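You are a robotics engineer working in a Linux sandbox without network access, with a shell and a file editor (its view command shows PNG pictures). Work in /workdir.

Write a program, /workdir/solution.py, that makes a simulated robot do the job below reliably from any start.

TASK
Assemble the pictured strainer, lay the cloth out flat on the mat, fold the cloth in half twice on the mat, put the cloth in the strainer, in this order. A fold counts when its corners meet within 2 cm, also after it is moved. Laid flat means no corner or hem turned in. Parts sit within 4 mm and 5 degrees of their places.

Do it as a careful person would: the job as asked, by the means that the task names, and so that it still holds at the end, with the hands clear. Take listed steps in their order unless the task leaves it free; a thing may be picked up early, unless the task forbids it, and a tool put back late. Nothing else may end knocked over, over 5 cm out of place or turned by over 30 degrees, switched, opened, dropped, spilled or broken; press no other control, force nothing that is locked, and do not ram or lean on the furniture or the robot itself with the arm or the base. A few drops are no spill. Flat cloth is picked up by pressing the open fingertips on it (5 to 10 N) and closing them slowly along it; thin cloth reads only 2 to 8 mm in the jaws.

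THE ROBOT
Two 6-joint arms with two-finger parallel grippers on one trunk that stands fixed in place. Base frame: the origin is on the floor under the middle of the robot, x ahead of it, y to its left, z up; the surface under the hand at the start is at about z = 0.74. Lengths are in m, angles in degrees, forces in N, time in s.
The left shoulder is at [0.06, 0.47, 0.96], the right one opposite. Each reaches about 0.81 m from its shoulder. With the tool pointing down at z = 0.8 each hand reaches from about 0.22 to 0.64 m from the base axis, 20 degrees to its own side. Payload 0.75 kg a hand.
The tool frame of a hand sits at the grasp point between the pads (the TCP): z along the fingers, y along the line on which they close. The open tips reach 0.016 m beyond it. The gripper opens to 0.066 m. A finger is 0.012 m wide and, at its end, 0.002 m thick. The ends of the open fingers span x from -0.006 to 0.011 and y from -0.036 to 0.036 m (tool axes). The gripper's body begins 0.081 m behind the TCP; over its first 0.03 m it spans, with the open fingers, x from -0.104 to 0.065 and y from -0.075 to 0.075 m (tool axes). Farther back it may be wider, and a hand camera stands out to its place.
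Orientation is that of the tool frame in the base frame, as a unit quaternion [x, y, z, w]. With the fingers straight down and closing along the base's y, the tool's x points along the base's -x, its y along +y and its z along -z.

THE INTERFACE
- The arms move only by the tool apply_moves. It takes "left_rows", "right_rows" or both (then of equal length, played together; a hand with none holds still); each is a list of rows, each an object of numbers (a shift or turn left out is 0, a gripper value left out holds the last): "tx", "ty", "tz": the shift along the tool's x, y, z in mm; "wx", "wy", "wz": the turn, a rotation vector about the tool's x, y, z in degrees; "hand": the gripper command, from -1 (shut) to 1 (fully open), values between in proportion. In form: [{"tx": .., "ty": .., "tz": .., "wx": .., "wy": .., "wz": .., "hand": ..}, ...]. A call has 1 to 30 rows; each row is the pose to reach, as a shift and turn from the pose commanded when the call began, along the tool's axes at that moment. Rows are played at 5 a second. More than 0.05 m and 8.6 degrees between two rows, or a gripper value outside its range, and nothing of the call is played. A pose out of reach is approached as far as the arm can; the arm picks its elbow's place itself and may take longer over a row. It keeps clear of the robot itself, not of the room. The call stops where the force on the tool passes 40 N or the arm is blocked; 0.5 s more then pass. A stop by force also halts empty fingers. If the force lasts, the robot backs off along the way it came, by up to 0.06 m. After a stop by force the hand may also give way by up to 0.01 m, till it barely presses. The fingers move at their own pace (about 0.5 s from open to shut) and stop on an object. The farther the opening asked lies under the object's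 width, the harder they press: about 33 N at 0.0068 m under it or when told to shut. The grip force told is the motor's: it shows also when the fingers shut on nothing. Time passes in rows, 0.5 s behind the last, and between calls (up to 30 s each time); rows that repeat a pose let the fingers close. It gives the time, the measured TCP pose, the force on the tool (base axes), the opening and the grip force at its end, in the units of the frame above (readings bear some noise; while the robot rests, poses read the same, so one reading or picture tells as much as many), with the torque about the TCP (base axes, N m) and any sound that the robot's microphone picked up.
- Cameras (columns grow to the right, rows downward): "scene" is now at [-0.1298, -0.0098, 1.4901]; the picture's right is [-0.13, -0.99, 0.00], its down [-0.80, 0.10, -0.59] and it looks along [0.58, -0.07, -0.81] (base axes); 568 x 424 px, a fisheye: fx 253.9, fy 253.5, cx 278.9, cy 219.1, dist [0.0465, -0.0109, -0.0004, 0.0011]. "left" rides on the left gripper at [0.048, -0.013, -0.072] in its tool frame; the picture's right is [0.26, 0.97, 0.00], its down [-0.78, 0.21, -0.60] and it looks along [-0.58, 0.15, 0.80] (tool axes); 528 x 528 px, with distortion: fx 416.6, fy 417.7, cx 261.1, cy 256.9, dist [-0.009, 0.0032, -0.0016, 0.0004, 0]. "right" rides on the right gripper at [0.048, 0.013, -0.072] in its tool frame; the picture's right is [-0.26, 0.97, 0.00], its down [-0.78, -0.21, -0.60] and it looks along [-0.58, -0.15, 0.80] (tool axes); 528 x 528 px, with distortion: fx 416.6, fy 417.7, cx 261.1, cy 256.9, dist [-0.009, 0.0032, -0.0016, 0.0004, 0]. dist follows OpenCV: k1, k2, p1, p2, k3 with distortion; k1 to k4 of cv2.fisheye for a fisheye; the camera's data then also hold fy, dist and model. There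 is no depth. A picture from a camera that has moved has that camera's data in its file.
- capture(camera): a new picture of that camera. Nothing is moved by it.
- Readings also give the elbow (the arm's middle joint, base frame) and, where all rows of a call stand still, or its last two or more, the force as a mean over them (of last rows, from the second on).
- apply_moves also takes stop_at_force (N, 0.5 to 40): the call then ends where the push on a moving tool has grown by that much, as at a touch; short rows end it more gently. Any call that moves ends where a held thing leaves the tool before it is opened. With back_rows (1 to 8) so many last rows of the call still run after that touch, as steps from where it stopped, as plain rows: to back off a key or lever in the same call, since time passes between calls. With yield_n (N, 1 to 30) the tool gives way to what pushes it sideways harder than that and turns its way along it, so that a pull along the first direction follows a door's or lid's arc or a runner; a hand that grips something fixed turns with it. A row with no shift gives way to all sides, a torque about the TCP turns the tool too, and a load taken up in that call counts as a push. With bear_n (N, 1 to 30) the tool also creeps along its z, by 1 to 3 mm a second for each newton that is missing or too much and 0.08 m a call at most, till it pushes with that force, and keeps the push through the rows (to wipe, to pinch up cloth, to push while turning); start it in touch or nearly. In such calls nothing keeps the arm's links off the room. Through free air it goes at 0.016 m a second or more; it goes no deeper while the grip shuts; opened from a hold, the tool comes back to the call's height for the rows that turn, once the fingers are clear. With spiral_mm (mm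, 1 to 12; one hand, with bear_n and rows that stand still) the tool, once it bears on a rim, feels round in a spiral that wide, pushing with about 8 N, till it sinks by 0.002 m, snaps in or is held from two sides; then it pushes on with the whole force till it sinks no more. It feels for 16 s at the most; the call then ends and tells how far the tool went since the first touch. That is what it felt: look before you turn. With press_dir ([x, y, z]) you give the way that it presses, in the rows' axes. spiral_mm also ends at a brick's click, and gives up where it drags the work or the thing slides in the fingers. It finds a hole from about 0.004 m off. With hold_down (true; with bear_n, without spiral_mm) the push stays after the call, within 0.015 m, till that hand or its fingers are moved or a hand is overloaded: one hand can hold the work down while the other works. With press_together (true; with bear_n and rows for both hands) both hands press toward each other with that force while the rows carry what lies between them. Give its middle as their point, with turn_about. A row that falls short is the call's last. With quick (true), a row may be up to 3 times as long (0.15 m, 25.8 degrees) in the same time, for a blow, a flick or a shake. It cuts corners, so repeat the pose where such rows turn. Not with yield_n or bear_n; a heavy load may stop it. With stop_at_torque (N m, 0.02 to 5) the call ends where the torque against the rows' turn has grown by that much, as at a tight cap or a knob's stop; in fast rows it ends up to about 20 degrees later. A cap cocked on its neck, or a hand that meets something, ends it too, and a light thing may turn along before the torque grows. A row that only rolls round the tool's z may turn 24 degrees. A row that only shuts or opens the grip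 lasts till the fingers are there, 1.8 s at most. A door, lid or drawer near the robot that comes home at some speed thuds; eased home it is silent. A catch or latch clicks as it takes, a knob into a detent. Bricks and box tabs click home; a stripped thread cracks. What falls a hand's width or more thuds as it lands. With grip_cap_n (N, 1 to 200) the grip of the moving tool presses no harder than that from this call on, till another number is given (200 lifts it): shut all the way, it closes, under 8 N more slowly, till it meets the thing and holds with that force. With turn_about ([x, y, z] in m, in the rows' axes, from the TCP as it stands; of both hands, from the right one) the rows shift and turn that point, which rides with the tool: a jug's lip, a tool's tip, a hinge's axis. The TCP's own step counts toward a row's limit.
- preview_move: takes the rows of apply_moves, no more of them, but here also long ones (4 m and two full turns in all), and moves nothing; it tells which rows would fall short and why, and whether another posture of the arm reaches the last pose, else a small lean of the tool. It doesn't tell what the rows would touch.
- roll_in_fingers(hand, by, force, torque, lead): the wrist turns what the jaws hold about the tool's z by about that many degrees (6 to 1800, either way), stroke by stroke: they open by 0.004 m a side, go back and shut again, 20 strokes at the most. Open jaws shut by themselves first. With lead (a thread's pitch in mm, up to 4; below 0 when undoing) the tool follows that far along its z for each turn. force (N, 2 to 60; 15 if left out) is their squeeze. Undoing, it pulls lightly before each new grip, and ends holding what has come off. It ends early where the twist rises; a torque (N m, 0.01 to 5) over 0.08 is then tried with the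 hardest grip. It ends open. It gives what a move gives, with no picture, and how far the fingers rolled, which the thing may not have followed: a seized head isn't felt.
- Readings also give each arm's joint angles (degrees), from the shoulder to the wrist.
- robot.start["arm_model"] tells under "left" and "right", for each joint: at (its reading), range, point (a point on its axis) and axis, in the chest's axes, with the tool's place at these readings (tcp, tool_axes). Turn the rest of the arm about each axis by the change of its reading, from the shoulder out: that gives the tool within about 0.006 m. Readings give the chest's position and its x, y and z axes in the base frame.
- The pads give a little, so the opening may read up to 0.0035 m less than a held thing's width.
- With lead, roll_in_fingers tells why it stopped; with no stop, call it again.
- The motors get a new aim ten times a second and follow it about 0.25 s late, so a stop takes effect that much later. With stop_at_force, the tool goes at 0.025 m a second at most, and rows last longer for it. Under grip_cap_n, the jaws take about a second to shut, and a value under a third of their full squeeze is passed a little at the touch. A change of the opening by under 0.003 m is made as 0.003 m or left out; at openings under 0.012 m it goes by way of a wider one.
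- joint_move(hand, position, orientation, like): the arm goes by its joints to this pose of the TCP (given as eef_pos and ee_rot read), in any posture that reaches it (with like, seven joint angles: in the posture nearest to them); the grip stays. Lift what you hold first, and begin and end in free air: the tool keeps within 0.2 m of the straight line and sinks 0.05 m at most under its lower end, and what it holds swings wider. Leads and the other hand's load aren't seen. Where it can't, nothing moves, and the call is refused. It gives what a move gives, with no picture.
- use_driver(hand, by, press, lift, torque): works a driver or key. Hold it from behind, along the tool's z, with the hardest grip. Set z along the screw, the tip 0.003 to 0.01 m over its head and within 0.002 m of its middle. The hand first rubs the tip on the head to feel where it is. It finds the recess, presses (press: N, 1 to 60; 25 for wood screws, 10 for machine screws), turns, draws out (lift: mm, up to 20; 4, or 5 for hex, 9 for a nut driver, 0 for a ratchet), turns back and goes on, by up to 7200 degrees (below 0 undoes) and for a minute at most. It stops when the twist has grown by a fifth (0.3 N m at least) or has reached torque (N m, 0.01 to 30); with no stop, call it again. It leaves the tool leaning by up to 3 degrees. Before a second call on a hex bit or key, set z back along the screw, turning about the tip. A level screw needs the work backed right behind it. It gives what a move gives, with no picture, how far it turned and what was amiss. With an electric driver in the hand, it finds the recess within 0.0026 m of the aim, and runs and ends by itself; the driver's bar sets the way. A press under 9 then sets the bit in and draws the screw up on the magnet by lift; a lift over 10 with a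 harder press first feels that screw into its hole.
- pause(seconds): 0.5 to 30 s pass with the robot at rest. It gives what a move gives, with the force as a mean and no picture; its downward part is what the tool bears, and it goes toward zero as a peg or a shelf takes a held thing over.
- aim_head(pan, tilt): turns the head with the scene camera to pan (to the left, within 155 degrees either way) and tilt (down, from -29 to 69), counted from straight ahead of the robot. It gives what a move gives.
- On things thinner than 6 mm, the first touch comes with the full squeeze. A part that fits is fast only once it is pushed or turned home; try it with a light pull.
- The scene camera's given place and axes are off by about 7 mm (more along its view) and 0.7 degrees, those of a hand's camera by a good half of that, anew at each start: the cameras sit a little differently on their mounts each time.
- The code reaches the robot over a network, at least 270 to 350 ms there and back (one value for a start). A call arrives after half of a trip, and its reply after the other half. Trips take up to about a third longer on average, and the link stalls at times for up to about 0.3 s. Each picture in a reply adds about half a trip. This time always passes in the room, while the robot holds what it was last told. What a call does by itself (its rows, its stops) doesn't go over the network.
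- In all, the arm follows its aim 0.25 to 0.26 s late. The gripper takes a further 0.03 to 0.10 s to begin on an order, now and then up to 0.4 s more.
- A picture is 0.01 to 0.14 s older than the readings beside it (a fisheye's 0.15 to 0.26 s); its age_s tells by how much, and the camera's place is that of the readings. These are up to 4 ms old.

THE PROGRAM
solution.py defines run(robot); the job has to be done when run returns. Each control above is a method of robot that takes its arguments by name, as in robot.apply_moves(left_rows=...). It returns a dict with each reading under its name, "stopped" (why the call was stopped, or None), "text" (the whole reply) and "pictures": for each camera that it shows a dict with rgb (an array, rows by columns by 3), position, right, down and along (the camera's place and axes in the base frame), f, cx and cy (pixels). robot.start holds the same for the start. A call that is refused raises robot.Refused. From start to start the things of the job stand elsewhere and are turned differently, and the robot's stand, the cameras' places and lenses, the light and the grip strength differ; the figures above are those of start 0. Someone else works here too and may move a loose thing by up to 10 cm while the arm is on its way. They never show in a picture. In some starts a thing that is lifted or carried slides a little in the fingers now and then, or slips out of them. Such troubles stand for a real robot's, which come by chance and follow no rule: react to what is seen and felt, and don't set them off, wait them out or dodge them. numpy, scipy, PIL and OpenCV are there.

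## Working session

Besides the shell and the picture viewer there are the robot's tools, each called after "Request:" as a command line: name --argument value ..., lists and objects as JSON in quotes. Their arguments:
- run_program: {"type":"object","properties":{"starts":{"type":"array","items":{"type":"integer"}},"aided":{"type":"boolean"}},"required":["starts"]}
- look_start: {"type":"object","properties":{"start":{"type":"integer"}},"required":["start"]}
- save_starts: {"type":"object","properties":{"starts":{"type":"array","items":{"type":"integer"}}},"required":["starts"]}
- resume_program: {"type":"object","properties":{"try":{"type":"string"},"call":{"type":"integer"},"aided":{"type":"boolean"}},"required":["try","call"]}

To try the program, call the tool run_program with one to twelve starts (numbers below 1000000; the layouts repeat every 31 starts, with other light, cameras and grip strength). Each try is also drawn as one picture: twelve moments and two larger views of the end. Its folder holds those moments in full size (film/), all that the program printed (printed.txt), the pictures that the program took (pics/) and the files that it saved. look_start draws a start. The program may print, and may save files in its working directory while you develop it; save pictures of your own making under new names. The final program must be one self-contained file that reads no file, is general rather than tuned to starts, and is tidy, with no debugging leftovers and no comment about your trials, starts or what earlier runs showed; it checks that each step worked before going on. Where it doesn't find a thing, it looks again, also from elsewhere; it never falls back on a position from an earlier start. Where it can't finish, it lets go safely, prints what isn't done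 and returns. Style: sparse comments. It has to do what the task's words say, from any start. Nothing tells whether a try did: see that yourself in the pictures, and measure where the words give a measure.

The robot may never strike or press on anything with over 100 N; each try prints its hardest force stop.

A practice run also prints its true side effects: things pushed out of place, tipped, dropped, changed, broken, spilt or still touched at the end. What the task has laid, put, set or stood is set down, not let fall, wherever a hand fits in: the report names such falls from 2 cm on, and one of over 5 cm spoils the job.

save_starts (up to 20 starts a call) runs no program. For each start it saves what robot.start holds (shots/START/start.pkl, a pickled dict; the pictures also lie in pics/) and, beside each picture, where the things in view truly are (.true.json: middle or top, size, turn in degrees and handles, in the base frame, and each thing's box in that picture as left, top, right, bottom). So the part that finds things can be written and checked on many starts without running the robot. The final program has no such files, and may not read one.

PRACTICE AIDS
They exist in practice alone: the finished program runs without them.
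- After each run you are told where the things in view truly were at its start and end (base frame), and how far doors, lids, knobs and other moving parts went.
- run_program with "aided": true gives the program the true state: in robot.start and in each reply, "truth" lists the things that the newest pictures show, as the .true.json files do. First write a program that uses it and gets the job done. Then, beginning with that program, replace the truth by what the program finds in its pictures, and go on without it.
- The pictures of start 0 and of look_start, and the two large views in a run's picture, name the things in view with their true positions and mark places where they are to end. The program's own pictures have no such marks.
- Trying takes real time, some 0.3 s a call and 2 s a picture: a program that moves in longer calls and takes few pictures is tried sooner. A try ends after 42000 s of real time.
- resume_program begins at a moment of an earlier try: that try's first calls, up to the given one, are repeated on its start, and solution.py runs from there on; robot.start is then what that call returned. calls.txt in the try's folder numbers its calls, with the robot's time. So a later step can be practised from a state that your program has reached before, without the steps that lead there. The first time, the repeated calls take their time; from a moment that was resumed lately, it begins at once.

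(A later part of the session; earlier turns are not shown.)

```bash
cd /workdir && cat src/90_main.py src/85_dbg.py && cat src/70_cloth.py
```

```text
# ---------------------------------------------------------------- the job

STEPS = ['assemble the strainer', 'lay the cloth flat', 'fold the cloth twice', 'put the cloth in the strainer']


def do_laundry(work, done):
    """A cloth that does not come out neatly is laid flat again; each time the limits are eased a little."""
    work.last_seen = work.find()
    for ease in (0, 0.001, 0.003, 0.006, 0.02):
        del done[1:]
        ease = max(ease, DBG['ease'])  # DBG
        sight = work.spread(work.last_seen, work.loose)
        dbg_cloth('FLAT', work)  # DBG
        done.append(STEPS[1])
        work.attempt(work.find_strainer)
        sight = work.fold_twice(sight, ease)
        if sight and is_folded(sight, 2, ease):
            done.append(STEPS[2])
            work.attempt(work.find_strainer)
            if work.stow(sight, ease) and work.lies_in_sieve():
                dbg('FINISHED')  # DBG
                return done.append(STEPS[3])
        dbg('AGAIN', ease); DBG.update(limit=DBG['again'])  # DBG
    raise Failed('the cloth did not come out neatly')


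def run(robot):
    rig, done = Rig(robot), []
    try:
        mat = calibrate(rig)
        sieve = assemble(rig, mat)
        done.append(STEPS[0])
        dbg_keep(rig, mat, sieve)  # DBG
        do_laundry(Laundry(rig, mat, sieve), done)
    except (Failed, robot.Refused) as trouble:
        dbg('FAILED', traceback.format_exc())  # DBG
        print(f'Stopped because {trouble}. Not done: {", ".join(STEPS[len(done):])}.')
    with contextlib.suppress(Failed, robot.Refused):
        rig.park()

# ---- debugging (development builds only)
import pickle, time, os, traceback, gc, ctypes
LIBC = ctypes.CDLL(None); LIBC.mallopt(-3, 131072); LIBC.mallopt(-1, 131072); LIBC.mallopt(-8, 1)
DBG = dict(pics_on=True, zed=None, hems=0, limit=1500, again=900, ease=0, calls=[], notes=[], t=0.0, truth={}, n=0, pics=0, file=None, draw=os.environ.get('DRAW'))
P = {}
VARIANTS = {}
np.set_printoptions(suppress=True, precision=4, linewidth=200)


def dbg(*a):
    if DBG['file'] is None:
        DBG['file'] = open(os.environ.get('DBGLOG', 'dbg.txt'), 'w')
    print(f"[{DBG['n']} {DBG['t']:.0f}s p{DBG['pics']}]", *[np.round(x, 4) if isinstance(x, (float, np.ndarray)) else x for x in a], file=DBG['file'], flush=True)


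def note(tag, **k):
    DBG['notes'].append((tag, DBG['n'], k))


def dbg_view(view):
    view.index = DBG['pics']
    note('view', index=view.index, T=view.T, arm=view.arm.name if view.arm else None, cloth=DBG['truth'].get('cloth'))


def dbg_play(rig, paths, forces, last):
    if rig.stopped:
        dbg('STOPPED', rig.stopped)
    for arm in paths:
        if last:
            note('play', arm=arm.name, goal=arm.goal, q=arm.q, aim=arm.aim, way=arm.way, bias=arm.bias, n=len(paths[arm]), force=(forces or {}).get(arm), T=arm.tool(), G=arm.tool(arm.goal), width=arm.width)


def dbg_fit(pairs, T, seen, agree):
    if DBG['draw']:
        ims = {}
        for (shape, view), e in zip(pairs, seen):
            k = 3 if view.fisheye else 1.5
            if view not in ims:
                ims[view] = cv2.resize(np.ascontiguousarray(view.raw[..., ::-1]), None, fx=k, fy=k, interpolation=cv2.INTER_CUBIC)
            for pts, col in ((shape.outline(view, T)[1], (255, 0, 0)), (e[1], (0, 0, 255))):
                for u in pts:
                    cv2.circle(ims[view], tuple(int(x) for x in np.clip(((u + .5) * k - .5) * 8, -9999, 99999)), 9, col, -1, cv2.LINE_AA, 3)
        DBG['fits'] = DBG.get('fits', 0) + 1
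        for view, im in ims.items():
            cv2.putText(im, f'{agree:.2f}', (5, 40), 0, 0.8, (0, 255, 255), 2)
            cv2.imwrite(f"{DBG['draw']}/fit_{DBG['fits']:03d}_{view.index:03d}.png", im)


def mm(d):
    return np.round(np.asarray(d) * ([1000] * 3 + [57.3] * 3)[:np.shape(d)[-1]], 1)


def dbg_image(name, im):
    if DBG['draw']:
        cv2.imwrite(f"{DBG['draw']}/{name}_{DBG['pics']:03d}.png", im)


def truth(name):
    return DBG['truth'].get(name)


class Recorder:
    def __init__(s, robot):
        s.robot, s.start, s.Refused = robot, robot.start, robot.Refused
        s.keep(robot.start)

    def keep(s, r):
        DBG['t'] = r.get('time_s', DBG['t'])
        names = {t['name'] for t in r.get('truth') or []}
        for n in names:
            DBG['truth'][n] = [t for t in r['truth'] if t['name'] == n]

    def __getattr__(s, name):
        def call(**k):
            try:
                r = getattr(s.robot, name)(**k)
            except s.Refused as e:
                DBG['calls'].append((name, k, str(e))); dbg('REFUSED', name, e)
                raise
            if name == 'capture':
                gc.collect(); LIBC.malloc_trim(0)
            DBG['n'] += 1; DBG["pics"] += len(r.get("pictures", {})); s.keep(r)
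            DBG['calls'].append((name, k, {a: (b if a != 'pictures' else {c: {x: y for x, y in p.items() if x != 'rgb'} for c, p in b.items()}) for a, b in r.items()}))
            if 'sound' in r['text'] or 'heard' in r['text']:
                dbg('SOUND', [l for l in r['text'].split('\n') if 'sound' in l or 'heard' in l])
            return r
        return call


def recorded(fn):
    def run(robot):
        t0 = time.process_time()
        if not robot.start['time_s']:
            P.update(VARIANTS.get(which(robot), {})); dbg('VARIANT', P)
        try:
            fn(Recorder(robot))
        except Overtime:
            dbg('OVERTIME')
        except BaseException:
            dbg(traceback.format_exc())
            raise
        finally:
            dbg('cpu', time.process_time() - t0)
            if not os.environ.get('DBGLOG'):
                pickle.dump((robot.start, DBG['calls'], DBG['notes']), open('log.pkl', 'wb'))
    return run



def last_force(arm):
    return [c for c in DBG['calls'] if not isinstance(c[2], str)][-1][2].get(arm.name + '_ft_force')


def dbg_sight(s):
    note('sight', views=[v.index for v in s.views], centre=s.plan.points[s.plan.shape[0] // 2, s.plan.shape[1] // 2], cloth=DBG['truth'].get('cloth'))
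    if DBG['draw']:
        ims = []
        for v in s.views:
            rgb, seen = s.plan.map(v, v.rgb)
            im = np.ascontiguousarray(np.uint8(np.clip(rgb * seen[..., None], 0, 255))[..., ::-1])
            c = np.round(s.plan.cell(s.outline)).astype(int)
            im[c[:, 0], c[:, 1]] = (255, 0, 0)
            ims.append(im[::-1, ::-1])
        cv2.imwrite(f"{DBG['draw']}/sight_{DBG['pics']:03d}.png", np.hstack(ims))


SIGS = {0: (.275, .09, 1.066), 1: (.363, .208, 1.044), 2: (.418, .251, .985), 3: (.281, .069, 1.068), 4: (.328, .13, .984), 5: (.343, .087, 1.006), 6: (.333, .12, 1.039), 7: (.328, .132, 1.026), 8: (.275, .091, 1.062), 9: (.324, .144, 1.061), 10: (.336, .111, 1.033), 11: (.355, .221, 1.027), 12: (.374, .239, .985), 13: (.322, .146, 1.0), 14: (.321, .15, 1.04), 15: (.261, .126, 1.073)}


def which(robot):
    return min(SIGS, key=lambda s: norm(np.array(SIGS[s]) - robot.start['left_eef_pos']))


def true_corners(mat):
    c = np.array(truth('cloth')[0]['own_corners'])
    return apply(mat, c - truth('mat')[0]['top'])


def show(tag, mat):
    c = true_corners(mat)
    dbg(tag, 'open', truth('cloth')[0]['lies_open'], 'top', truth('cloth')[0]['top_z'], np.round((c - [0, mat[1, 3], MAT_TOP]) * 1000).astype(int).tolist(),
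        'sides', np.round(norm(c - np.roll(c, -1, 0)) * 1000).astype(int))
    return c


def restore(robot):
    import zlib, base64
    states = pickle.loads(zlib.decompress(base64.b64decode(STATES)))
    st = states[min(states, key=lambda k: abs(k - robot.start['time_s']))] if robot.start['time_s'] else states[-1 - which(robot)]
    rig = Rig.__new__(Rig)
    rig.robot, rig.stopped, rig.holding = robot, None, []
    rig.left, rig.right = rig.arms = Arm.__new__(Arm), Arm.__new__(Arm)
    rig.scene_error, rig.scene_balance = st['scene']
    for arm, name in zip(rig.arms, ('left', 'right')):
        arm.lens = (np.array([417., 417.]), np.array([261., 257.]))
        arm.__dict__.update(st['arms'][name])
    rig.rest(0.5)
    for arm in rig.arms:
        arm.goal, arm.lost = arm.q, True
    DBG['truth'] = {**st['truth'], **DBG['truth']}
    dbg('restored', st['start'])
    note('cal', mat=st['mat'], cams={a.name: (a.balance, a.fingers) for a in rig.arms} | {'scene': (rig.scene_balance, None)}, true_mat=np.array(truth('mat')[0]['top']))
    return rig, st['mat'], st['sieve']



def dbg_cloth(tag, work, pairs=None):
    if not truth('cloth'):
        return
    c = true_corners(work.mat)
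    DBG['corners'] = c
    if pairs is None:
        return show(tag, work.mat)
    dbg(tag, 'open', truth('cloth')[0]['lies_open'], 'gaps', [(mm(c[a] - c[b]).round().astype(int).tolist(), int(round((c[a, 2] - MAT_TOP) * 1000))) for a, b in pairs],
        'most', int(1000 * norm(c[:, None] - c[None]).max()), mm(c - [0, work.mat[1, 3], MAT_TOP]).round().astype(int).tolist())


def dbg_ids(work, p, count=1):
    return np.argsort(norm(true_corners(work.mat)[:, :2] - p[:2]))[:count].tolist() if truth('cloth') else [0] * count


def dbg_off(work, p):
    return int(1000 * norm(true_corners(work.mat)[:, :2] - p[:2]).min()) if truth('cloth') else -1


def dbg_widths(work):
    return [round(arm.width * 1000, 1) for arm in work.rig.arms]


class Overtime(Exception):
    pass


def dbg_time():
    if DBG['t'] > DBG['limit'] or os.path.exists('/workdir/STOP'):
        raise Overtime


def dbg_pairs(work, crease, closing):
    """Each corner on one side of the crease with the corner nearest to its mirror image."""
    if not truth('cloth'):
        return []
    c, n = true_corners(work.mat), toward(closing)
    side = (c - crease) @ n
    order = np.argsort(side)
    mirror = c - 2 * side[:, None] * n
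    a, b = order[:2]; p, q = order[2:]
    return [(a, p), (b, q)] if norm(mirror[a] - c[p]) + norm(mirror[b] - c[q]) < norm(mirror[a] - c[q]) + norm(mirror[b] - c[p]) else [(a, q), (b, p)]


def dbg_flat(work):
    c = true_corners(work.mat)
    return truth('cloth')[0]['lies_open'] >= 0.94 and norm(c - np.roll(c, -1, 0)).min() > 0.244 and np.ptp(norm(c - np.roll(c, -1, 0))) < 0.025


def dbg_mark(work, quad):
    if truth('cloth'):
        nl, nr, fr, fl = [dbg_ids(work, p)[0] for p in quad]
        DBG['zed'] = (nl, fl), (nr, fr)
        dbg_cloth('marked', work)


def dbg_layers(tag, work):
    """Held pair, free pair (top minus bottom), held minus free, heights from the bottom layer up."""
    if not truth('cloth') or not DBG['zed']:
        return dbg('Z', tag, dbg_widths(work))
    c = true_corners(work.mat)
    (hb, ht), (fb, ft) = DBG['zed']
    i = lambda v: np.round(np.asarray(v) * 1000).astype(int).tolist()
    held, free = (c[hb] + c[ht]) / 2, (c[fb] + c[ft]) / 2
    dbg('Z', tag, 'held', i(c[ht] - c[hb]), 'free', i(c[ft] - c[fb]), 'h-f', i(held - free), 'h', i(held[:2] - [work.middle[0] - MAT_HALF, work.middle[1]]),
        'z', i(c[[fb, ft, ht, hb], 2] - MAT_TOP), 'most', int(1000 * norm(c[:, None] - c[None]).max()), dbg_widths(work))


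def dbg_trouble(step):
    def run(*a):
        try:
            return step(*a)
        except Overtime:
            raise
        except Exception as e:
            dbg('TROUBLE', repr(e), [f.name for f in traceback.extract_tb(e.__traceback__)][1:])
            raise
    return run


def dbg_lower_tip(arm):
    return round(1000 * (apply(arm.tool(), [[0, y * (arm.width / 2 + 0.002), TIP] for y in (1, -1)])[:, 2].min() - TABLE), 1)


def dbg_keep(rig, mat, sieve):
    dbg('ASSEMBLED')
    if not os.environ.get('DBGLOG'):
        pickle.dump((DBG['t'], dict(start=which(rig.robot), scene=(rig.scene_error, rig.scene_balance), arms={a.name: dict(a.__dict__) for a in rig.arms},
                                    mat=mat, sieve=sieve, truth=DBG['truth'])), open('state.pkl', 'wb'))
    note('cal', mat=mat, cams={a.name: (a.balance, a.fingers) for a in rig.arms} | {'scene': (rig.scene_balance, None)}, true_mat=truth('mat') and np.array(truth('mat')[0]['top']))


def dbg_bite(work, arm):
    """The corners near the fingertips, in the tool's axes from the tips."""
    if truth('cloth'):
        c = apply(inverse(arm.tool()), true_corners(work.mat)) - [0, 0, TIP]
        dbg('bite', arm.name, np.round(c[norm(c) < 0.06] * 1000).astype(int).tolist())


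# ---------------------------------------------------------------- handling the cloth

PRESS = 6.0
EMPTY = 0.0007
FIRM = 0.0014
STROKE = 0.036
LEANS = np.array([np.zeros(3)] + [toward(way) * size for size in range(4, 62, 4) for way in range(0, 360, 30)])
# The open fingertips close along a heading and meet at the spot, while the hand slides that way by so much.
# Slack is how far the heading may be changed; another try is made so much farther along it.
Pinch = collections.namedtuple('Pinch', 'spot closing opening slide slack creep press', defaults=(0, 0, 0, PRESS))
# Letting go: the hands' lean, how far they open, how far they then sweep on, and how far they rise while opening.
Release = collections.namedtuple('Release', 'lean opening sweep lift')
PLAIN, LOW, SWEEP = Release(0, 0.03, 0, 0), Release(0, 0.04, 0, -0.007), Release(30, 0.016, 0.028, 0.005)


def upright(T):
    """A tool's lean, as a rotation vector in degrees, and its orientation without it."""
    lean = unit(np.cross(T[:3, 2], UP)) * np.degrees(np.arccos(min(1, -T[2, 2])))
    return lean, turn(-np.radians(lean)) @ T[:3, :3]


def pairings(options):
    """Choices of one (cost, poses...) for each arm in which the arms keep apart: their costs and first poses, cheapest first."""
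    for choice in sorted(itertools.product(*options.values()), key=lambda c: sum(option[0] for option in c)):
        poses = {arm: option[1] for arm, option in zip(options, choice)}
        if len(choice) == 1 or (all(hand_gap(A, B) > 0.011 for A, B in zip(choice[0][1:], choice[1][1:]))
                                and arm_gap({arm: arm.reach(T, margin=-3) for arm, T in poses.items()}) > 0.008):
            yield sum(option[0] for option in choice), poses


def together(options):
    return next(pairings(options), (np.inf, None))


def part(routes, first, end=None):
    return {arm: route[first:end] for arm, route in routes.items()}


def stage(routes, index):
    return {arm: route[index] for arm, route in routes.items()}


def standing(point, R, opening):
    """The pose in which the lowest edge of the fingertips is as high as the point below their middle."""
    return pose(point + UP * (0.006 * abs(R[2, 0]) + opening / 2 * abs(R[2, 1])) - R[:, 2] * TIP, R)


class Handling:
    """Looking at, pinching, carrying and releasing cloth with one hand or both."""

    def __init__(self, rig, mat, sieve):
        self.rig, self.mat = rig, mat
        self.middle = mat[:3, 3]
        self.note_strainer(sieve)

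    def note_strainer(self, sieve):
        dish = sieve @ inverse(SIEVE_SEAT)
        self.sieve = sieve
        self.obstacles = [(DISH, dish), (SIEVE, sieve)] + [(RAIL, dish @ seat) for seat in RAIL_SEATS]

    def ground(self, p):
        if square_distance(self.sieve, p) < 0.101:
< truncated lines 370-409 >
...f self.rig.holding else -arm.side * np.array([55, 43])
            for found in (options[arm], self.viewpoints(arm, centre, radius, turned)):
                for _, T in found[:1]:
                    self.rig.go({arm: T})
                    views.append(self.rig.look(arm))
        if not views:
            raise Failed('no hand camera gets to see the cloth')
        return Sight(views, centre, self.mat)

    def find(self, guess=None, radius=0.19):
        """A sight of the whole cloth."""
        def places():
            if guess is not None:
                yield guess
            self.rig.park()
            yield from cloth_places(self.rig.look())
            yield from (self.middle + [dx, dy, 0] for dx, dy in ((0.08, 0.33), (0, 0), (-0.05, -0.325), (0, 0.55)))

        for place in places():
            with contextlib.suppress(Failed):
                sight = self.look(place, radius)
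                if sight.found and not sight.whole:
                    sight = self.look(sight.middle, 0.22)
                if sight.found:
                    return sight
        raise Failed('the cloth was not found')

    # ------------------------------------------------------------ planning

    def grips(self, arm, pinch, flip):
        """Costs and tool poses for the pinch, with the hand camera on one side of the closing line."""
        found, others = [], [other.tool(other.goal) for other in self.rig.holding]
        for swerve, lean in itertools.product(np.arange(-pinch.slack, pinch.slack + 1, 15), range(-44, 45, 4)):
            closing = pinch.closing + swerve
            end = standing(at(pinch.spot, self.ground(pinch.spot)), tool_down(closing + flip, lean), pinch.opening)
            T = shifted(end, -toward(pinch.closing) * pinch.slide)
            if all(arm.reach(S, margin=2) is not None for S in (T, backed(T, 0.05), end)) and all(hand_gap(T, S) > 0.015 for S in others):
                cost = abs(swerve) / 15 + abs(lean) / 20 + abs(wrap(closing + flip - arm.bearing(pinch.spot))) / 120 + self.crowding(T)
                found += [(cost, T, end)] * bool(cost < np.inf and self.crowding(end) < np.inf)
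        return found

    def holds(self, arm, point, before, swing, lean):
        """Costs and poses with the fingertips at point that follow the pose before, turned by swing and leaned as wanted."""
        leaned, R = upright(before)
        roll = arm.reach(before, margin=-3)[5]
        twists = (0, 9, -9) if abs(roll) > 2.6 else (0,)
        costs = norm(LEANS - lean) / 10 + (norm(LEANS - leaned) / 12) ** 2
        for i, twist in itertools.product(np.argsort(costs), twists):
            S = turn(np.radians(LEANS[i])) @ spin(swing + twist) @ R
            T = pose(point - S[:, 2] * TIP, S)
            joints = arm.reach(T, margin=2)
            if joints is not None and abs(joints[5] - roll) < 2.8 and self.crowding(T) < 2:
                yield costs[i] + abs(twist) / 10, T, nudged(before, difference(T, before) / 2)

    def plan(self, poses, routes, turns=None, lean=0):
        """Cost and routes of poses that take the fingertips through the points, turning them about the vertical by so many degrees."""
        begin = {arm: arm.reach(T, margin=-3) for arm, T in poses.items()}
        if any(q is None for q in begin.values()):
            return np.inf, None
        total, legs = 0, []
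        for i in range(len(next(iter(routes.values())))):
            for count in (1, 20, 90):
                cost, leg = together({arm: list(itertools.islice(self.holds(
                    arm, np.array(routes[arm][i], float), T, np.diff(turns[arm], prepend=0)[i] if turns else 0, lean), count))
                    for arm, T in poses.items()})
                if leg:
                    break
            else:
                dbg('no leg', i, [routes[arm][i] for arm in routes]) if os.environ.get('LEGS') else None  # DBG
                return np.inf, None
            total, poses, legs = total + cost, leg, legs + [leg]
        planned = {arm: [leg[arm] for leg in legs] for arm in poses}
        try:
            self.rig.lines(planned, 0.03, begin)
        except Failed:
            return np.inf, None
        return total / len(legs), planned

    def choose(self, pinches, routes=None, turns=None):
        """The cost and the poses of the best way to make the pinches and then follow the routes."""
        options = {(arm, flip): self.grips(arm, pinch, flip) for arm, pinch in pinches.items() for flip in (90, -90)}
        best = np.inf, None
        for flips in itertools.product((90, -90), repeat=len(pinches)):
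            for cost, poses in itertools.islice(pairings({arm: options[arm, flip] for arm, flip in zip(pinches, flips)}), 0, 12, 4):
                if cost < best[0] and self.way_up(poses):
                    cost += self.plan(poses, routes, turns)[0] if routes else 0
                    best = min(best, (cost, poses), key=lambda b: b[0])
                    if cost < np.inf:
                        break
        return best

    # ------------------------------------------------------------ touching

    def way_up(self, poses, sweep=np.zeros(3)):
        """Routes that take the hands from these poses, after a level sweep, up to a safe height."""
        routes = {}
        for arm, T in poses.items():
            p, back = tips(T) + sweep, at(-T[:3, 2], 0)
            routes[arm] = [p, p + back * 0.02 + UP * 0.035, at(p + back * 0.06, max(SAFE_HEIGHT, p[2] + 0.06))][0 if sweep.any() else 1:]
        return self.plan(poses, routes)[1]

    def come_down(self, poses, ends, openings):
        """Bring the hands from above, the way they would leave the poses, to the ends; a hand that has no part makes room."""
        rig, above = self.rig, self.way_up(poses)
        if not above:
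            raise Failed('the hands do not get down to the cloth')
        if len(poses) + len(rig.holding) == 1:
            rig.park(rig.other(*poses))
        rig.go(stage(above, -1), openings)
        return rig.follow({arm: [above[arm][0], T] for arm, T in ends.items()}, 0.025)

    def pinch(self, pinches, poses, least=FIRM, tries=3, most=FULL_OPEN):
        """Come down on the cloth and pinch it; a hand that gets too little tries again, wider. True if every hand holds some.

        A hand that reads more than most has caught several layers: it tries again, narrower.
        """
        rig, arms = self.rig, list(poses)
        self.come_down(poses, {arm: backed(T, 0.016) for arm, T in poses.items()}, {arm: pinches[arm].opening for arm in arms})
        rig.holding += arms
        for left in reversed(range(tries)):
            if rig.stopped or not self.gather(pinches, poses):
                return False
            if max(arm.width for arm in arms) > most:
                wider, most = -0.012, FULL_OPEN
            else:
                wider, arms = 0.012, [arm for arm in arms if arm.width < least]
            if not arms or not left:
                break
            pinches = {arm: pinches[arm]._replace(spot=pinches[arm].spot + toward(pinches[arm].closing) * pinches[arm].creep,
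                                                  opening=min(pinches[arm].opening + wider, FULL_OPEN)) for arm in arms}
            poses = {arm: shifted(poses[arm], toward(pinches[arm].closing) * pinches[arm].creep) for arm in arms}
            rig.follow({arm: [shifted(arm.tool(arm.goal), UP * 0.004)] for arm in arms}, widths=dict.fromkeys(arms, 0.02))
            rig.follow({arm: [backed(T, 0.016)] for arm, T in poses.items()}, 0.008, widths={arm: pinches[arm].opening for arm in arms})
        return self.has_cloth()

    def smooth(self, strokes, height):
        """Stroke outward over a corner with each shut hand, at that height, press it down and draw it on by the stroke's slide."""
        rig, begin = self.rig, self.choose({arm: stroke._replace(slide=stroke.slide + STROKE) for arm, stroke in strokes.items()})[1]
        if not begin:
            raise Failed('the hands do not reach the cloth\'s corners')
        poses = {arm: shifted(T, toward(strokes[arm].closing) * STROKE) for arm, T in begin.items()}
        done = self.come_down(begin, {arm: shifted(T, UP * (height + 0.008)) for arm, T in begin.items()}, 0.0)
        rig.settle(list(poses), 0.002, 1, 2)
        done = done and rig.follow({arm: [shifted(T, UP * height) for T in (begin[arm], poses[arm])] for arm in poses}, 0.007) and self.gather(strokes, poses)
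        self.withdraw(list(poses))
        return done

    def smooth_singly(self, stroke, height):
        arm = min(self.rig.arms, key=lambda arm: self.choose({arm: stroke._replace(slide=STROKE)})[0])
        return self.smooth({arm: stroke}, height)

    def drag(self, routes, opening):
        """Press the fingertips on the cloth at the first poses and draw it through the others, making up for the arms' lag."""
        rig, arms, begin = self.rig, list(routes), stage(routes, 0)
        done = self.come_down(begin, {arm: shifted(T, UP * 0.016) for arm, T in begin.items()}, opening)
        rig.settle(arms, 0.002, 1, 2)
        lead = dict.fromkeys(arms, np.zeros(3))
        for i in [*range(len(routes[arms[0]])), -1]:
            poses = stage(routes, i)
            done = done and rig.follow({arm: [shifted(T, lead[arm])] for arm, T in poses.items()}, 0.008, forces=dict.fromkeys(arms, -4.5 * UP))
            lead = {arm: np.clip(lead[arm] + 0.5 * at(tips(T) - tips(arm.tool()), 0), -0.015, 0.015) for arm, T in poses.items()}
            dbg('drawn', i, [(mm(tips(arm.tool()) - tips(T)).tolist(), last_force(arm)) for arm, T in poses.items()]); dbg_layers('D', self)  # DBG
        rig.follow({arm: [shifted(arm.tool(), UP * z) for z in (0.002, 0.02)] for arm in arms}, 0.01)
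        self.withdraw(arms)
        return done

    def draw(self, spots, middles, swings):
        """Draw the cloth with a shut hand on each spot, so that its middle passes through the points, turned by the swings."""
        pinches = {arm: Pinch(spot, heading(spot - middles[0]), 0, slack=90) for arm, spot in spots.items()}
        points = {arm: [at(p + spin(s) @ (spot - middles[0]), MAT_TOP + 0.008) for p, s in zip(middles[1:], swings[1:])] for arm, spot in spots.items()}
        turns = dict.fromkeys(spots, swings[1:])
        poses = self.choose(pinches, points, turns)[1]
        if not poses:
            raise Failed('the hands do not reach across the cloth')
        routes = self.plan(poses, points, turns)[1]
        dbg('draw', [[int(norm(upright(T)[0])) for T in [poses[arm]] + route] for arm, route in routes.items()])  # DBG
        return self.drag({arm: [standing(at(tips(T), MAT_TOP + 0.002), T[:3, :3], 0.004) for T in [poses[arm]] + route] for arm, route in routes.items()}, 0.0)

    def gather(self, pinches, poses):
        """Press the open fingertips down and close them slowly."""
        rig, arms = self.rig, list(poses)
        rig.settle(arms, 0.002, 1, 2)
        if not rig.follow({arm: [shifted(T, -UP * 0.001)] for arm, T in poses.items()}, 0.006):
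            return False
        rig.play({arm: [arm.goal] * 2 for arm in arms}, None, {arm: np.outer([0.5, 1], -pinches[arm].press * UP) for arm in arms})
        dbg('pressed', [(arm.name, mm(difference(arm.tool(), T)), last_force(arm), np.round(T[:3, 0], 1), int(norm(upright(T)[0]))) for arm, T in poses.items()])  # DBG
        shares = np.linspace(0, 1, 6)[1:]
        slides = {arm: toward(pinches[arm].closing) * pinches[arm].slide for arm in arms}
        routes = {arm: [shifted(T, slides[arm] * s) for s in shares] for arm, T in poses.items()}
        forces = {arm: 50 * slides[arm] - pinches[arm].press * UP for arm in arms}
        widths = {arm: pinch.opening * (1 - shares) for arm, pinch in pinches.items()}
        done = rig.play(rig.lines(routes, 0.05), widths, forces)
        if not done and 'left the tool' in rig.stopped:
            # A first wrinkle that slips from between the fingers ends the call early.
            done = rig.follow(part(routes, -1), widths={arm: widths[arm][-1] for arm in arms}, forces=forces)
        dbg('pinched', [(arm.name, arm.width, mm(difference(arm.tool(), routes[arm][-1]))[:3]) for arm in arms], [round(pinches[arm].opening * 1000) for arm in arms])  # DBG
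        return done

    def has_cloth(self):
        return not self.rig.stopped and all(arm.width > EMPTY for arm in self.rig.holding)

    def held_at(self):
        return {arm: tips(arm.tool(arm.goal)) for arm in self.rig.holding}

    def carry(self, routes, turns=None, step=0.025, lean=0):
        """Take the fingertips through the routes. True if the cloth is still held at the end."""
        planned = self.plan({arm: arm.tool(arm.goal) for arm in routes}, routes, turns, lean)[1]
        if not planned:
            raise Failed('the hands do not reach the cloth\'s place')
        self.rig.follow(planned, step)
        return self.has_cloth()

    def release(self, style=PLAIN, way=np.zeros(3), keep=()):
        """Open while the hands move along way, which unrolls the pinched hem, and rise. The arms in keep hold on."""
        rig = self.rig
        poses, rig.holding = {arm: arm.tool(arm.goal) for arm in rig.holding if arm not in keep}, list(keep)
        way = way * (style.sweep > 0)
        ends = self.plan(poses, {arm: [tips(T) + way * style.opening / 2 + UP * style.lift] for arm, T in poses.items()})[1]
        paths = rig.lines({arm: [nudged(T, difference(ends[arm][0] if ends else T, T) * s) for s in (1 / 3, 2 / 3, 1)] for arm, T in poses.items()}, 0.05)
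        rig.play(paths, {arm: np.linspace(0, style.opening, len(path) + 1)[1:] for arm, path in paths.items()})
        self.withdraw(list(poses), way * style.sweep)

    def withdraw(self, arms, sweep=np.zeros(3)):
        poses = {arm: arm.tool(arm.goal) for arm in arms}
        straight = {arm: [shifted(T, UP * 0.1)] for arm, T in poses.items()}
        self.rig.follow(self.way_up(poses, sweep) or self.way_up(poses) or straight, 0.018)

    def put_down(self):
        """Lower whatever the hands still hold, and let go."""
        points = self.held_at()
        with contextlib.suppress(Failed):
            if max(p[2] for p in points.values()) > MAT_TOP + 0.03:
                low = {arm: np.clip(at(p, 0), self.middle + [-0.12, -0.12, 0.02], self.middle + [0.1, 0.35, 0.02]) for arm, p in points.items()}
                self.carry({arm: [at(low[arm], p[2]), low[arm]] for arm, p in points.items()})
        self.release()

    def attempt(self, step, *arguments):
        """Run a step; what it leaves in the hands is put down. True if it came to its end."""
        done = False
        dbg_time(); dbg('STEP', step.__name__)  # DBG
        with contextlib.suppress(Failed, self.rig.robot.Refused):
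            step = dbg_trouble(step)  # DBG
            done = step(*arguments)
        if self.rig.holding:
            self.put_down()
        dbg('DONE', step.__name__, done, dbg_widths(self))  # DBG
        return done
```

```bash
cd /workdir && sed -n 55,105p src/70_cloth.py && cat src/60_cloth_vision.py && cat ed.py
```

```text
        self.middle = mat[:3, 3]
        self.note_strainer(sieve)

    def note_strainer(self, sieve):
        dish = sieve @ inverse(SIEVE_SEAT)
        self.sieve = sieve
        self.obstacles = [(DISH, dish), (SIEVE, sieve)] + [(RAIL, dish @ seat) for seat in RAIL_SEATS]

    def ground(self, p):
        if square_distance(self.sieve, p) < 0.101:
            return self.sieve[2, 3] + MESH_HEIGHT
        return MAT_TOP if square_distance(self.mat, p) < MAT_HALF else TABLE

    def crowding(self, T):
        """A cost for a hand close to the strainer, the table or what stands behind the mat; infinite if too close."""
        body = apply(T, HAND.points)
        low = body[body[:, 2] < 0.85]
        room = body[body[:, 0] > 0.22, 2].min(initial=1) - MAT_TOP + 0.005
        if len(low):
            room = min([room] + [shape.distance(S, low) for shape, S in self.obstacles])
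        behind = body[body[:, 1] < self.middle[1] + 0.3] - self.middle
        beyond = (behind[:, 0] - MAT_HALF - 0.15 * behind[:, 2]).max(initial=0)
        return np.inf if room < 0.003 else 100 * (max(0, 0.012 - room) + beyond)

    # ------------------------------------------------------------ looking

    def viewpoints(self, arm, centre, radius, yaws):
        """Costs and poses from which the hand camera sees a circle on the table, steeply and whole."""
        marks = centre + np.array([toward(way) * radius * size for way in range(0, 360, 30) for size in (0.6, 1)])
        found = []
        for yaw, lean, row in itertools.product(yaws, range(-18, 31, 6), (-0.2, -0.1, 0)):
            T = arm.viewpoint(centre, tool_down(yaw, lean), 0.12 + 1.7 * radius, row)
            if T[2, 3] > SAFE_HEIGHT + 0.05 and arm.reach(T, margin=4) is not None:
                own = apply(inverse(T @ arm.mount), marks)
                seen = View.sample(~arm.fingers, own[:, :2] / own[:, 2:] * arm.lens[0] + arm.lens[1])
                found.append((lean / 20 + 10 * (1 - seen.mean()) + self.crowding(T), T))
        return sorted(found, key=lambda option: option[0])[:20]

    def look(self, centre, radius=0.19):
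        """Two pictures of the cloth's place: one from each free hand, or both from the hand that gets there."""
        centre = at(centre, self.ground(centre))
        options = {arm: self.viewpoints(arm, centre, radius, arm.bearing(centre) * np.array([1, 0.6, 0.2]))
                   for arm in self.rig.arms if arm not in self.rig.holding}
        options = {arm: found for arm, found in options.items() if found}
        if len(options) == 2 and abs(centre[1]) < 0.2 and together(options)[1]:
            self.rig.go(together(options)[1])
            return Sight([self.rig.look(arm) for arm in options], centre, self.mat)
        views = []
        for arm in sorted(options, key=lambda arm: options[arm][0][0] - arm.side * centre[1] * 10)[:1]:
            turned = [] if self.rig.holding else -arm.side * np.array([55, 43])
            for found in (options[arm], self.viewpoints(arm, centre, radius, turned)):


# ---------------------------------------------------------------- seeing the cloth

SIDE = 0.27
TABLE_EDGE = 0.236
STRIPE = 0.035
Corner = collections.namedtuple('Corner', 'place inward angle doubt index')


def stripes(view):
    return ramp(view.red, 0.2, 0.5) * ramp(view.blue, -0.36, -0.26) * ~view.dark


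def paleness(view):
    glare = ramp(blur(np.float32(view.raw[..., 0]), 1), 238, 248)
    return ramp(view.blue, -0.34, -0.25) * np.maximum(ramp(view.red, -0.07, -0.01) * ramp(view.blue, 0.03, -0.02), glare) * ~view.dark


def linen(view):
    """How much each pixel looks like the cloth. Paper is told from it by being a little bluer."""
    pale = paleness(view)
    plain = (pale > 0.9) & (view.red < 0.1)
    striped = plain & (blur(stripes(view), 3) > 0.02)
    if striped.sum() < 30:
        return pale
    bluer = view.blue - np.median(view.blue[striped]) - 0.03 * ramp(np.float32(view.raw[..., 1]), 232, 250)
    paper = plain & (blur((bluer - 0.036) * plain, 2.5) > 0)
    paper = cv2.morphologyEx(np.uint8(paper), cv2.MORPH_OPEN, disc(2))
    count, labels, stats, _ = cv2.connectedComponentsWithStats(paper)
    sheets = np.isin(labels, np.flatnonzero(stats[:, cv2.CC_STAT_AREA] > 500)) & (paper > 0)
    return pale * (1 - cv2.dilate(np.uint8(sheets), disc(3)))


def bright(view):
    """Which pixels are about as bright as the cloth: that tells it from the grey floor and the sieve's mesh."""
    light, near = view.light + view.red, blur(stripes(view) * linen(view), 3) > 0.1
    return light > np.percentile(light[near], 60) - 0.5 if near.any() else ~view.dark


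def cloth_places(view):
    """Where the scene camera shows bright, faintly striped patches on the table, the likeliest first."""
    plan = Plan([0.51, 0, TABLE + 0.015], 0.28, 0.67, 0.003)
    pale, red, light, seen = plan.map(view, linen(view), view.red, view.light)
    patch = cv2.morphologyEx(np.uint8((pale > 0.5) & (light > np.median(light[seen]) + 0.1)), cv2.MORPH_OPEN, disc(3))
    count, labels, _, middles = cv2.connectedComponentsWithStats(patch)
    lines = ramp(red - cv2.morphologyEx(red, cv2.MORPH_OPEN, disc(3)), 0.03, 0.1) * cv2.erode(patch, disc(2))
    weights = np.bincount(labels.ravel(), lines.ravel(), count)
    return [plan.place(middles[i, ::-1]) for i in np.argsort(-weights)[:2] if weights[i] > 3]


def line_through(points):
    """A point on the line that fits the points, and its direction."""
    line = cv2.fitLine(np.float32(points[:, :2] * 1000), cv2.DIST_HUBER, 2, 0.01, 0.001).ravel().astype(float)
    return at(line[2:] / 1000, points[0, 2]), at(line[:2], 0)


def crossing(a, b):
    return a[0] + a[1] * np.linalg.lstsq(np.c_[a[1], -b[1]], b[0] - a[0], rcond=None)[0][0]


class Sight:
    """The cloth's footprint as the views show it."""

    def __init__(self, views, centre, mat, half=0.3, step=0.001):
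        self.views = views  # DBG
        for view in views:
            hands = cv2.morphologyEx(np.uint8(view.dark), cv2.MORPH_OPEN, disc(6))
            view.hidden = view.hidden | (cv2.dilate(hands, disc(8)) > 0)
        self.plan = plan = Plan(centre + UP * 0.001, half, half, step)
        in_sieve = centre[2] > MAT_TOP + 0.01
        on_table = (plan.points[..., 0] > TABLE_EDGE + 0.008) & ~in_sieve
        likeness = np.where(in_sieve | (square_distance(mat, plan.points) < MAT_HALF - 0.003), hull(plan, views, paleness), hull(plan, views, linen))
        likeness = likeness * np.maximum(hull(plan, views, bright), on_table)
        mask = cv2.morphologyEx(np.uint8(blur(likeness, 1) > 0.5), cv2.MORPH_OPEN, disc((0.004 if in_sieve else 0.002) / step))
        mask = cv2.morphologyEx(mask, cv2.MORPH_CLOSE, disc(0.003 / step))
        self.maps = [plan.map(view, stripes(view), view.light) for view in views]
        self.red, seen = np.max([(red * seen, seen) for red, _, seen in self.maps], 0)
        count, labels = cv2.connectedComponents(mask)
        weights = np.bincount(labels.ravel(), self.red.ravel() * mask.ravel(), count)
        mask = np.uint8((labels == np.argmax(weights)) & (mask > 0))
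        contours = cv2.findContours(mask, cv2.RETR_EXTERNAL, cv2.CHAIN_APPROX_NONE)[0]
        self.mask = cv2.drawContours(mask, contours, -1, 1, -1) > 0
        self.outline = plan.place(contours[0][:, 0, ::-1]) if contours else np.zeros((0, 3))
        self.points = plan.points[self.mask]
        self.area = self.mask.sum() * (step / SIDE) ** 2
        self.found = self.area > 0.06 and weights.max() * step ** 2 > 5e-5
        self.middle = (self.points.min(0) + self.points.max(0)) / 2 if self.found else centre
        self.seen = cv2.erode(np.uint8(seen), disc(3), borderValue=0)
        self.seen_by_all = cv2.erode(np.uint8(np.min([seen for _, _, seen in self.maps] or [seen], 0)), disc(3))
        self.whole = self.found and plan.read(self.seen, self.outline).mean() > 0.995
        dbg_sight(self)  # DBG

    def inward(self, p, radius=0.03):
        near = self.points[norm(self.points[:, :2] - p[:2]) < radius]
        return unit(at(near.mean(0) - p, 0))

    def gap(self, p):
        return norm(self.outline[:, :2] - p[:2]).min()

    def walk(self, start, steps):
        return self.outline[(start + np.asarray(steps)) % len(self.outline)]

    def shading(self, p):
        """How unevenly the cloth round p is lit: little where it lies flat."""
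        near = (norm(self.plan.points[..., :2] - p[:2]) < 0.022) & (cv2.erode(np.uint8(self.mask), disc(1)) > 0)
        samples = [light[near & seen & (red < 0.05)] for red, light, seen in self.maps]
        return np.mean([sample.std() for sample in samples if len(sample) > 40] or [0.1])

    def unlike_corner(self, place, inward):
        """How poorly the stripes near place match those of the cloth's corners, which have one beside either hem."""
        along = np.arange(0.006, 0.034, 0.002)[:, None]
        misfits = []
        for u, v in itertools.permutations([spin(45) @ inward, spin(-45) @ inward]):
            stripe = max(self.plan.read(self.red, place + u * along + v * (gap + slope * (along - 0.006))).mean()
                         - abs(gap - STRIPE) / 0.04 - 0.7 * abs(slope)
                         for gap in STRIPE + np.linspace(-0.01, 0.01, 11) for slope in np.linspace(-0.3, 0.3, 7))
            margin = self.plan.read(self.red, place + u * along + v * np.arange(0.003, 0.022, 0.002)[:, None, None]).mean()
            misfits.append(1.8 * (1 - max(stripe, 0)) + 15 * min(margin, 0.1))
        return min(misfits)

    def corners(self):
        """The convex corners of the outline, those most like a corner of flat cloth first."""
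        out, reach = self.outline, 22
        back, ahead = unit(np.roll(out, reach, 0) - out), unit(np.roll(out, -reach, 0) - out)
        sharpness = np.where(self.plan.read(self.mask, out + unit(back + ahead) * 0.006) > 0.5, (back * ahead).sum(1), -1)
        found = []
        for i in np.flatnonzero((sharpness >= maximum_filter1d(sharpness, 2 * reach, mode='wrap')) & (sharpness > -0.7)):
            legs = [self.walk(i, way * np.arange(6, 34)) for way in (1, -1)]
            lines = [line_through(leg) for leg in legs]
            ways = [way * np.sign(way @ (leg[-1] - leg[0])) for (_, way), leg in zip(lines, legs)]
            angle, place = np.degrees(np.arccos(np.clip(ways[0] @ ways[1], -1, 1))), crossing(*lines)
            blunt, inward = min(self.gap(place), 0.015), unit(ways[0] + ways[1])
            place = place if blunt < 0.005 else out[i]
            doubt = (max(angle - 90, 0) / 29 + blunt / 0.03 + min(self.shading(out[i]), 0.1) / 0.042 + self.unlike_corner(place, inward)
                     + 3 * (self.plan.read(self.seen, place[None])[0] < 0.5))
            found.append(Corner(place, inward, angle, doubt, i))
        return sorted(found, key=lambda corner: corner.doubt)

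    def legs(self, corner):
        """The points up to which the outline runs straight from the corner, both ways."""
        for way in (1, -1):
            walk = self.walk(corner.index, way * np.arange(130))
            bows = [np.abs(np.cross(walk[:n] - corner.place, unit(walk[n] - corner.place))[:, 2]).max() for n in range(20, 130)]
            yield walk[19 + np.argmax(np.r_[bows, 1] > 0.005)]

    def off_hem(self, a, b):
        """How far the outline between two corners is from being a straight edge as long as the cloth's side."""
        count = wrap(b.index - a.index, len(self.outline))
        edge = self.walk(a.index, np.arange(abs(count) + 1, dtype=int) * int(np.sign(count)))
        bow = np.abs(np.cross(edge - a.place, unit(b.place - a.place))[:, 2]).max()
        return abs(norm(b.place - a.place) - SIDE) + bow

    def pairs(self):
        """Pairs of corners that may be neighbouring corners of the cloth, with their doubts, the likeliest first."""
        found = [(a.doubt + b.doubt + min(self.off_hem(a, b) / 0.02, 2), a, b) for a, b in itertools.combinations(self.corners, 2)
                 if 0.14 < norm(a.place - b.place) < SIDE + 0.025]
        return sorted(found, key=lambda pair: pair[0])

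    def fitted(self, box):
        """The crossings of four straight lines along the outline, near the sides of the box."""
        for band in (0.03, 0.012, 0.008):
            lines = []
            for a, b in zip(box, np.roll(box, -1, 0)):
                along, across = ((self.outline - a) @ np.c_[unit(b - a), np.cross(unit(b - a), UP)]).T
                near = self.outline[(np.abs(across) < band) & (np.abs(along - norm(b - a) / 2) < 0.42 * norm(b - a))]
                lines.append(line_through(np.r_[near, [a, b]]))
            box = np.array([crossing(lines[i - 1], lines[i]) for i in range(4)])
        return box

    def quad(self):
        """The corners of the four-sided figure that fits the outline: near left, near right, far right and far left."""
        box = self.fitted(np.array([at(p, self.plan.z) for p in cv2.boxPoints(cv2.minAreaRect(np.float32(self.outline[:, :2])))]))
        slant = wrap(heading(box[0] + box[1] - box[2] - box[3]) + 12, 90) - 12
        return np.array(sorted(box, key=lambda p: (heading(p - box.mean(0)) - slant - 90) % 360))

    def rectangle(self, trust=1.0):
        """The quad's corners as the outline has them, its sides, and how far the outline strays from it (times trust where a view is blocked)."""
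        quad = self.quad()
        ends = list(zip(quad, np.roll(quad, -1, 0)))
        marks = np.concatenate([np.linspace(a, b, 60) for a, b in ends])
        distances = norm(marks[:, None, :2] - self.outline[None, :, :2])
        weights = np.maximum(self.plan.read(self.seen_by_all, np.r_[self.outline, marks]), trust)
        stray = (np.r_[distances.min(0), distances.min(1)] * weights).max()
        places = [corner.place for corner in self.corners]
        corners = np.array([min(places + [p], key=lambda q: norm(q - p) or 0.012) for p in quad])
        return corners, np.array([norm(b - a) for a, b in ends]), stray
def sub(path, old, new):
    path='/workdir/src/'+path if '/' not in path else path
    s=open(path).read(); assert s.count(old)==1,(path,old,s.count(old)); open(path,'w').write(s.replace(old,new))
```

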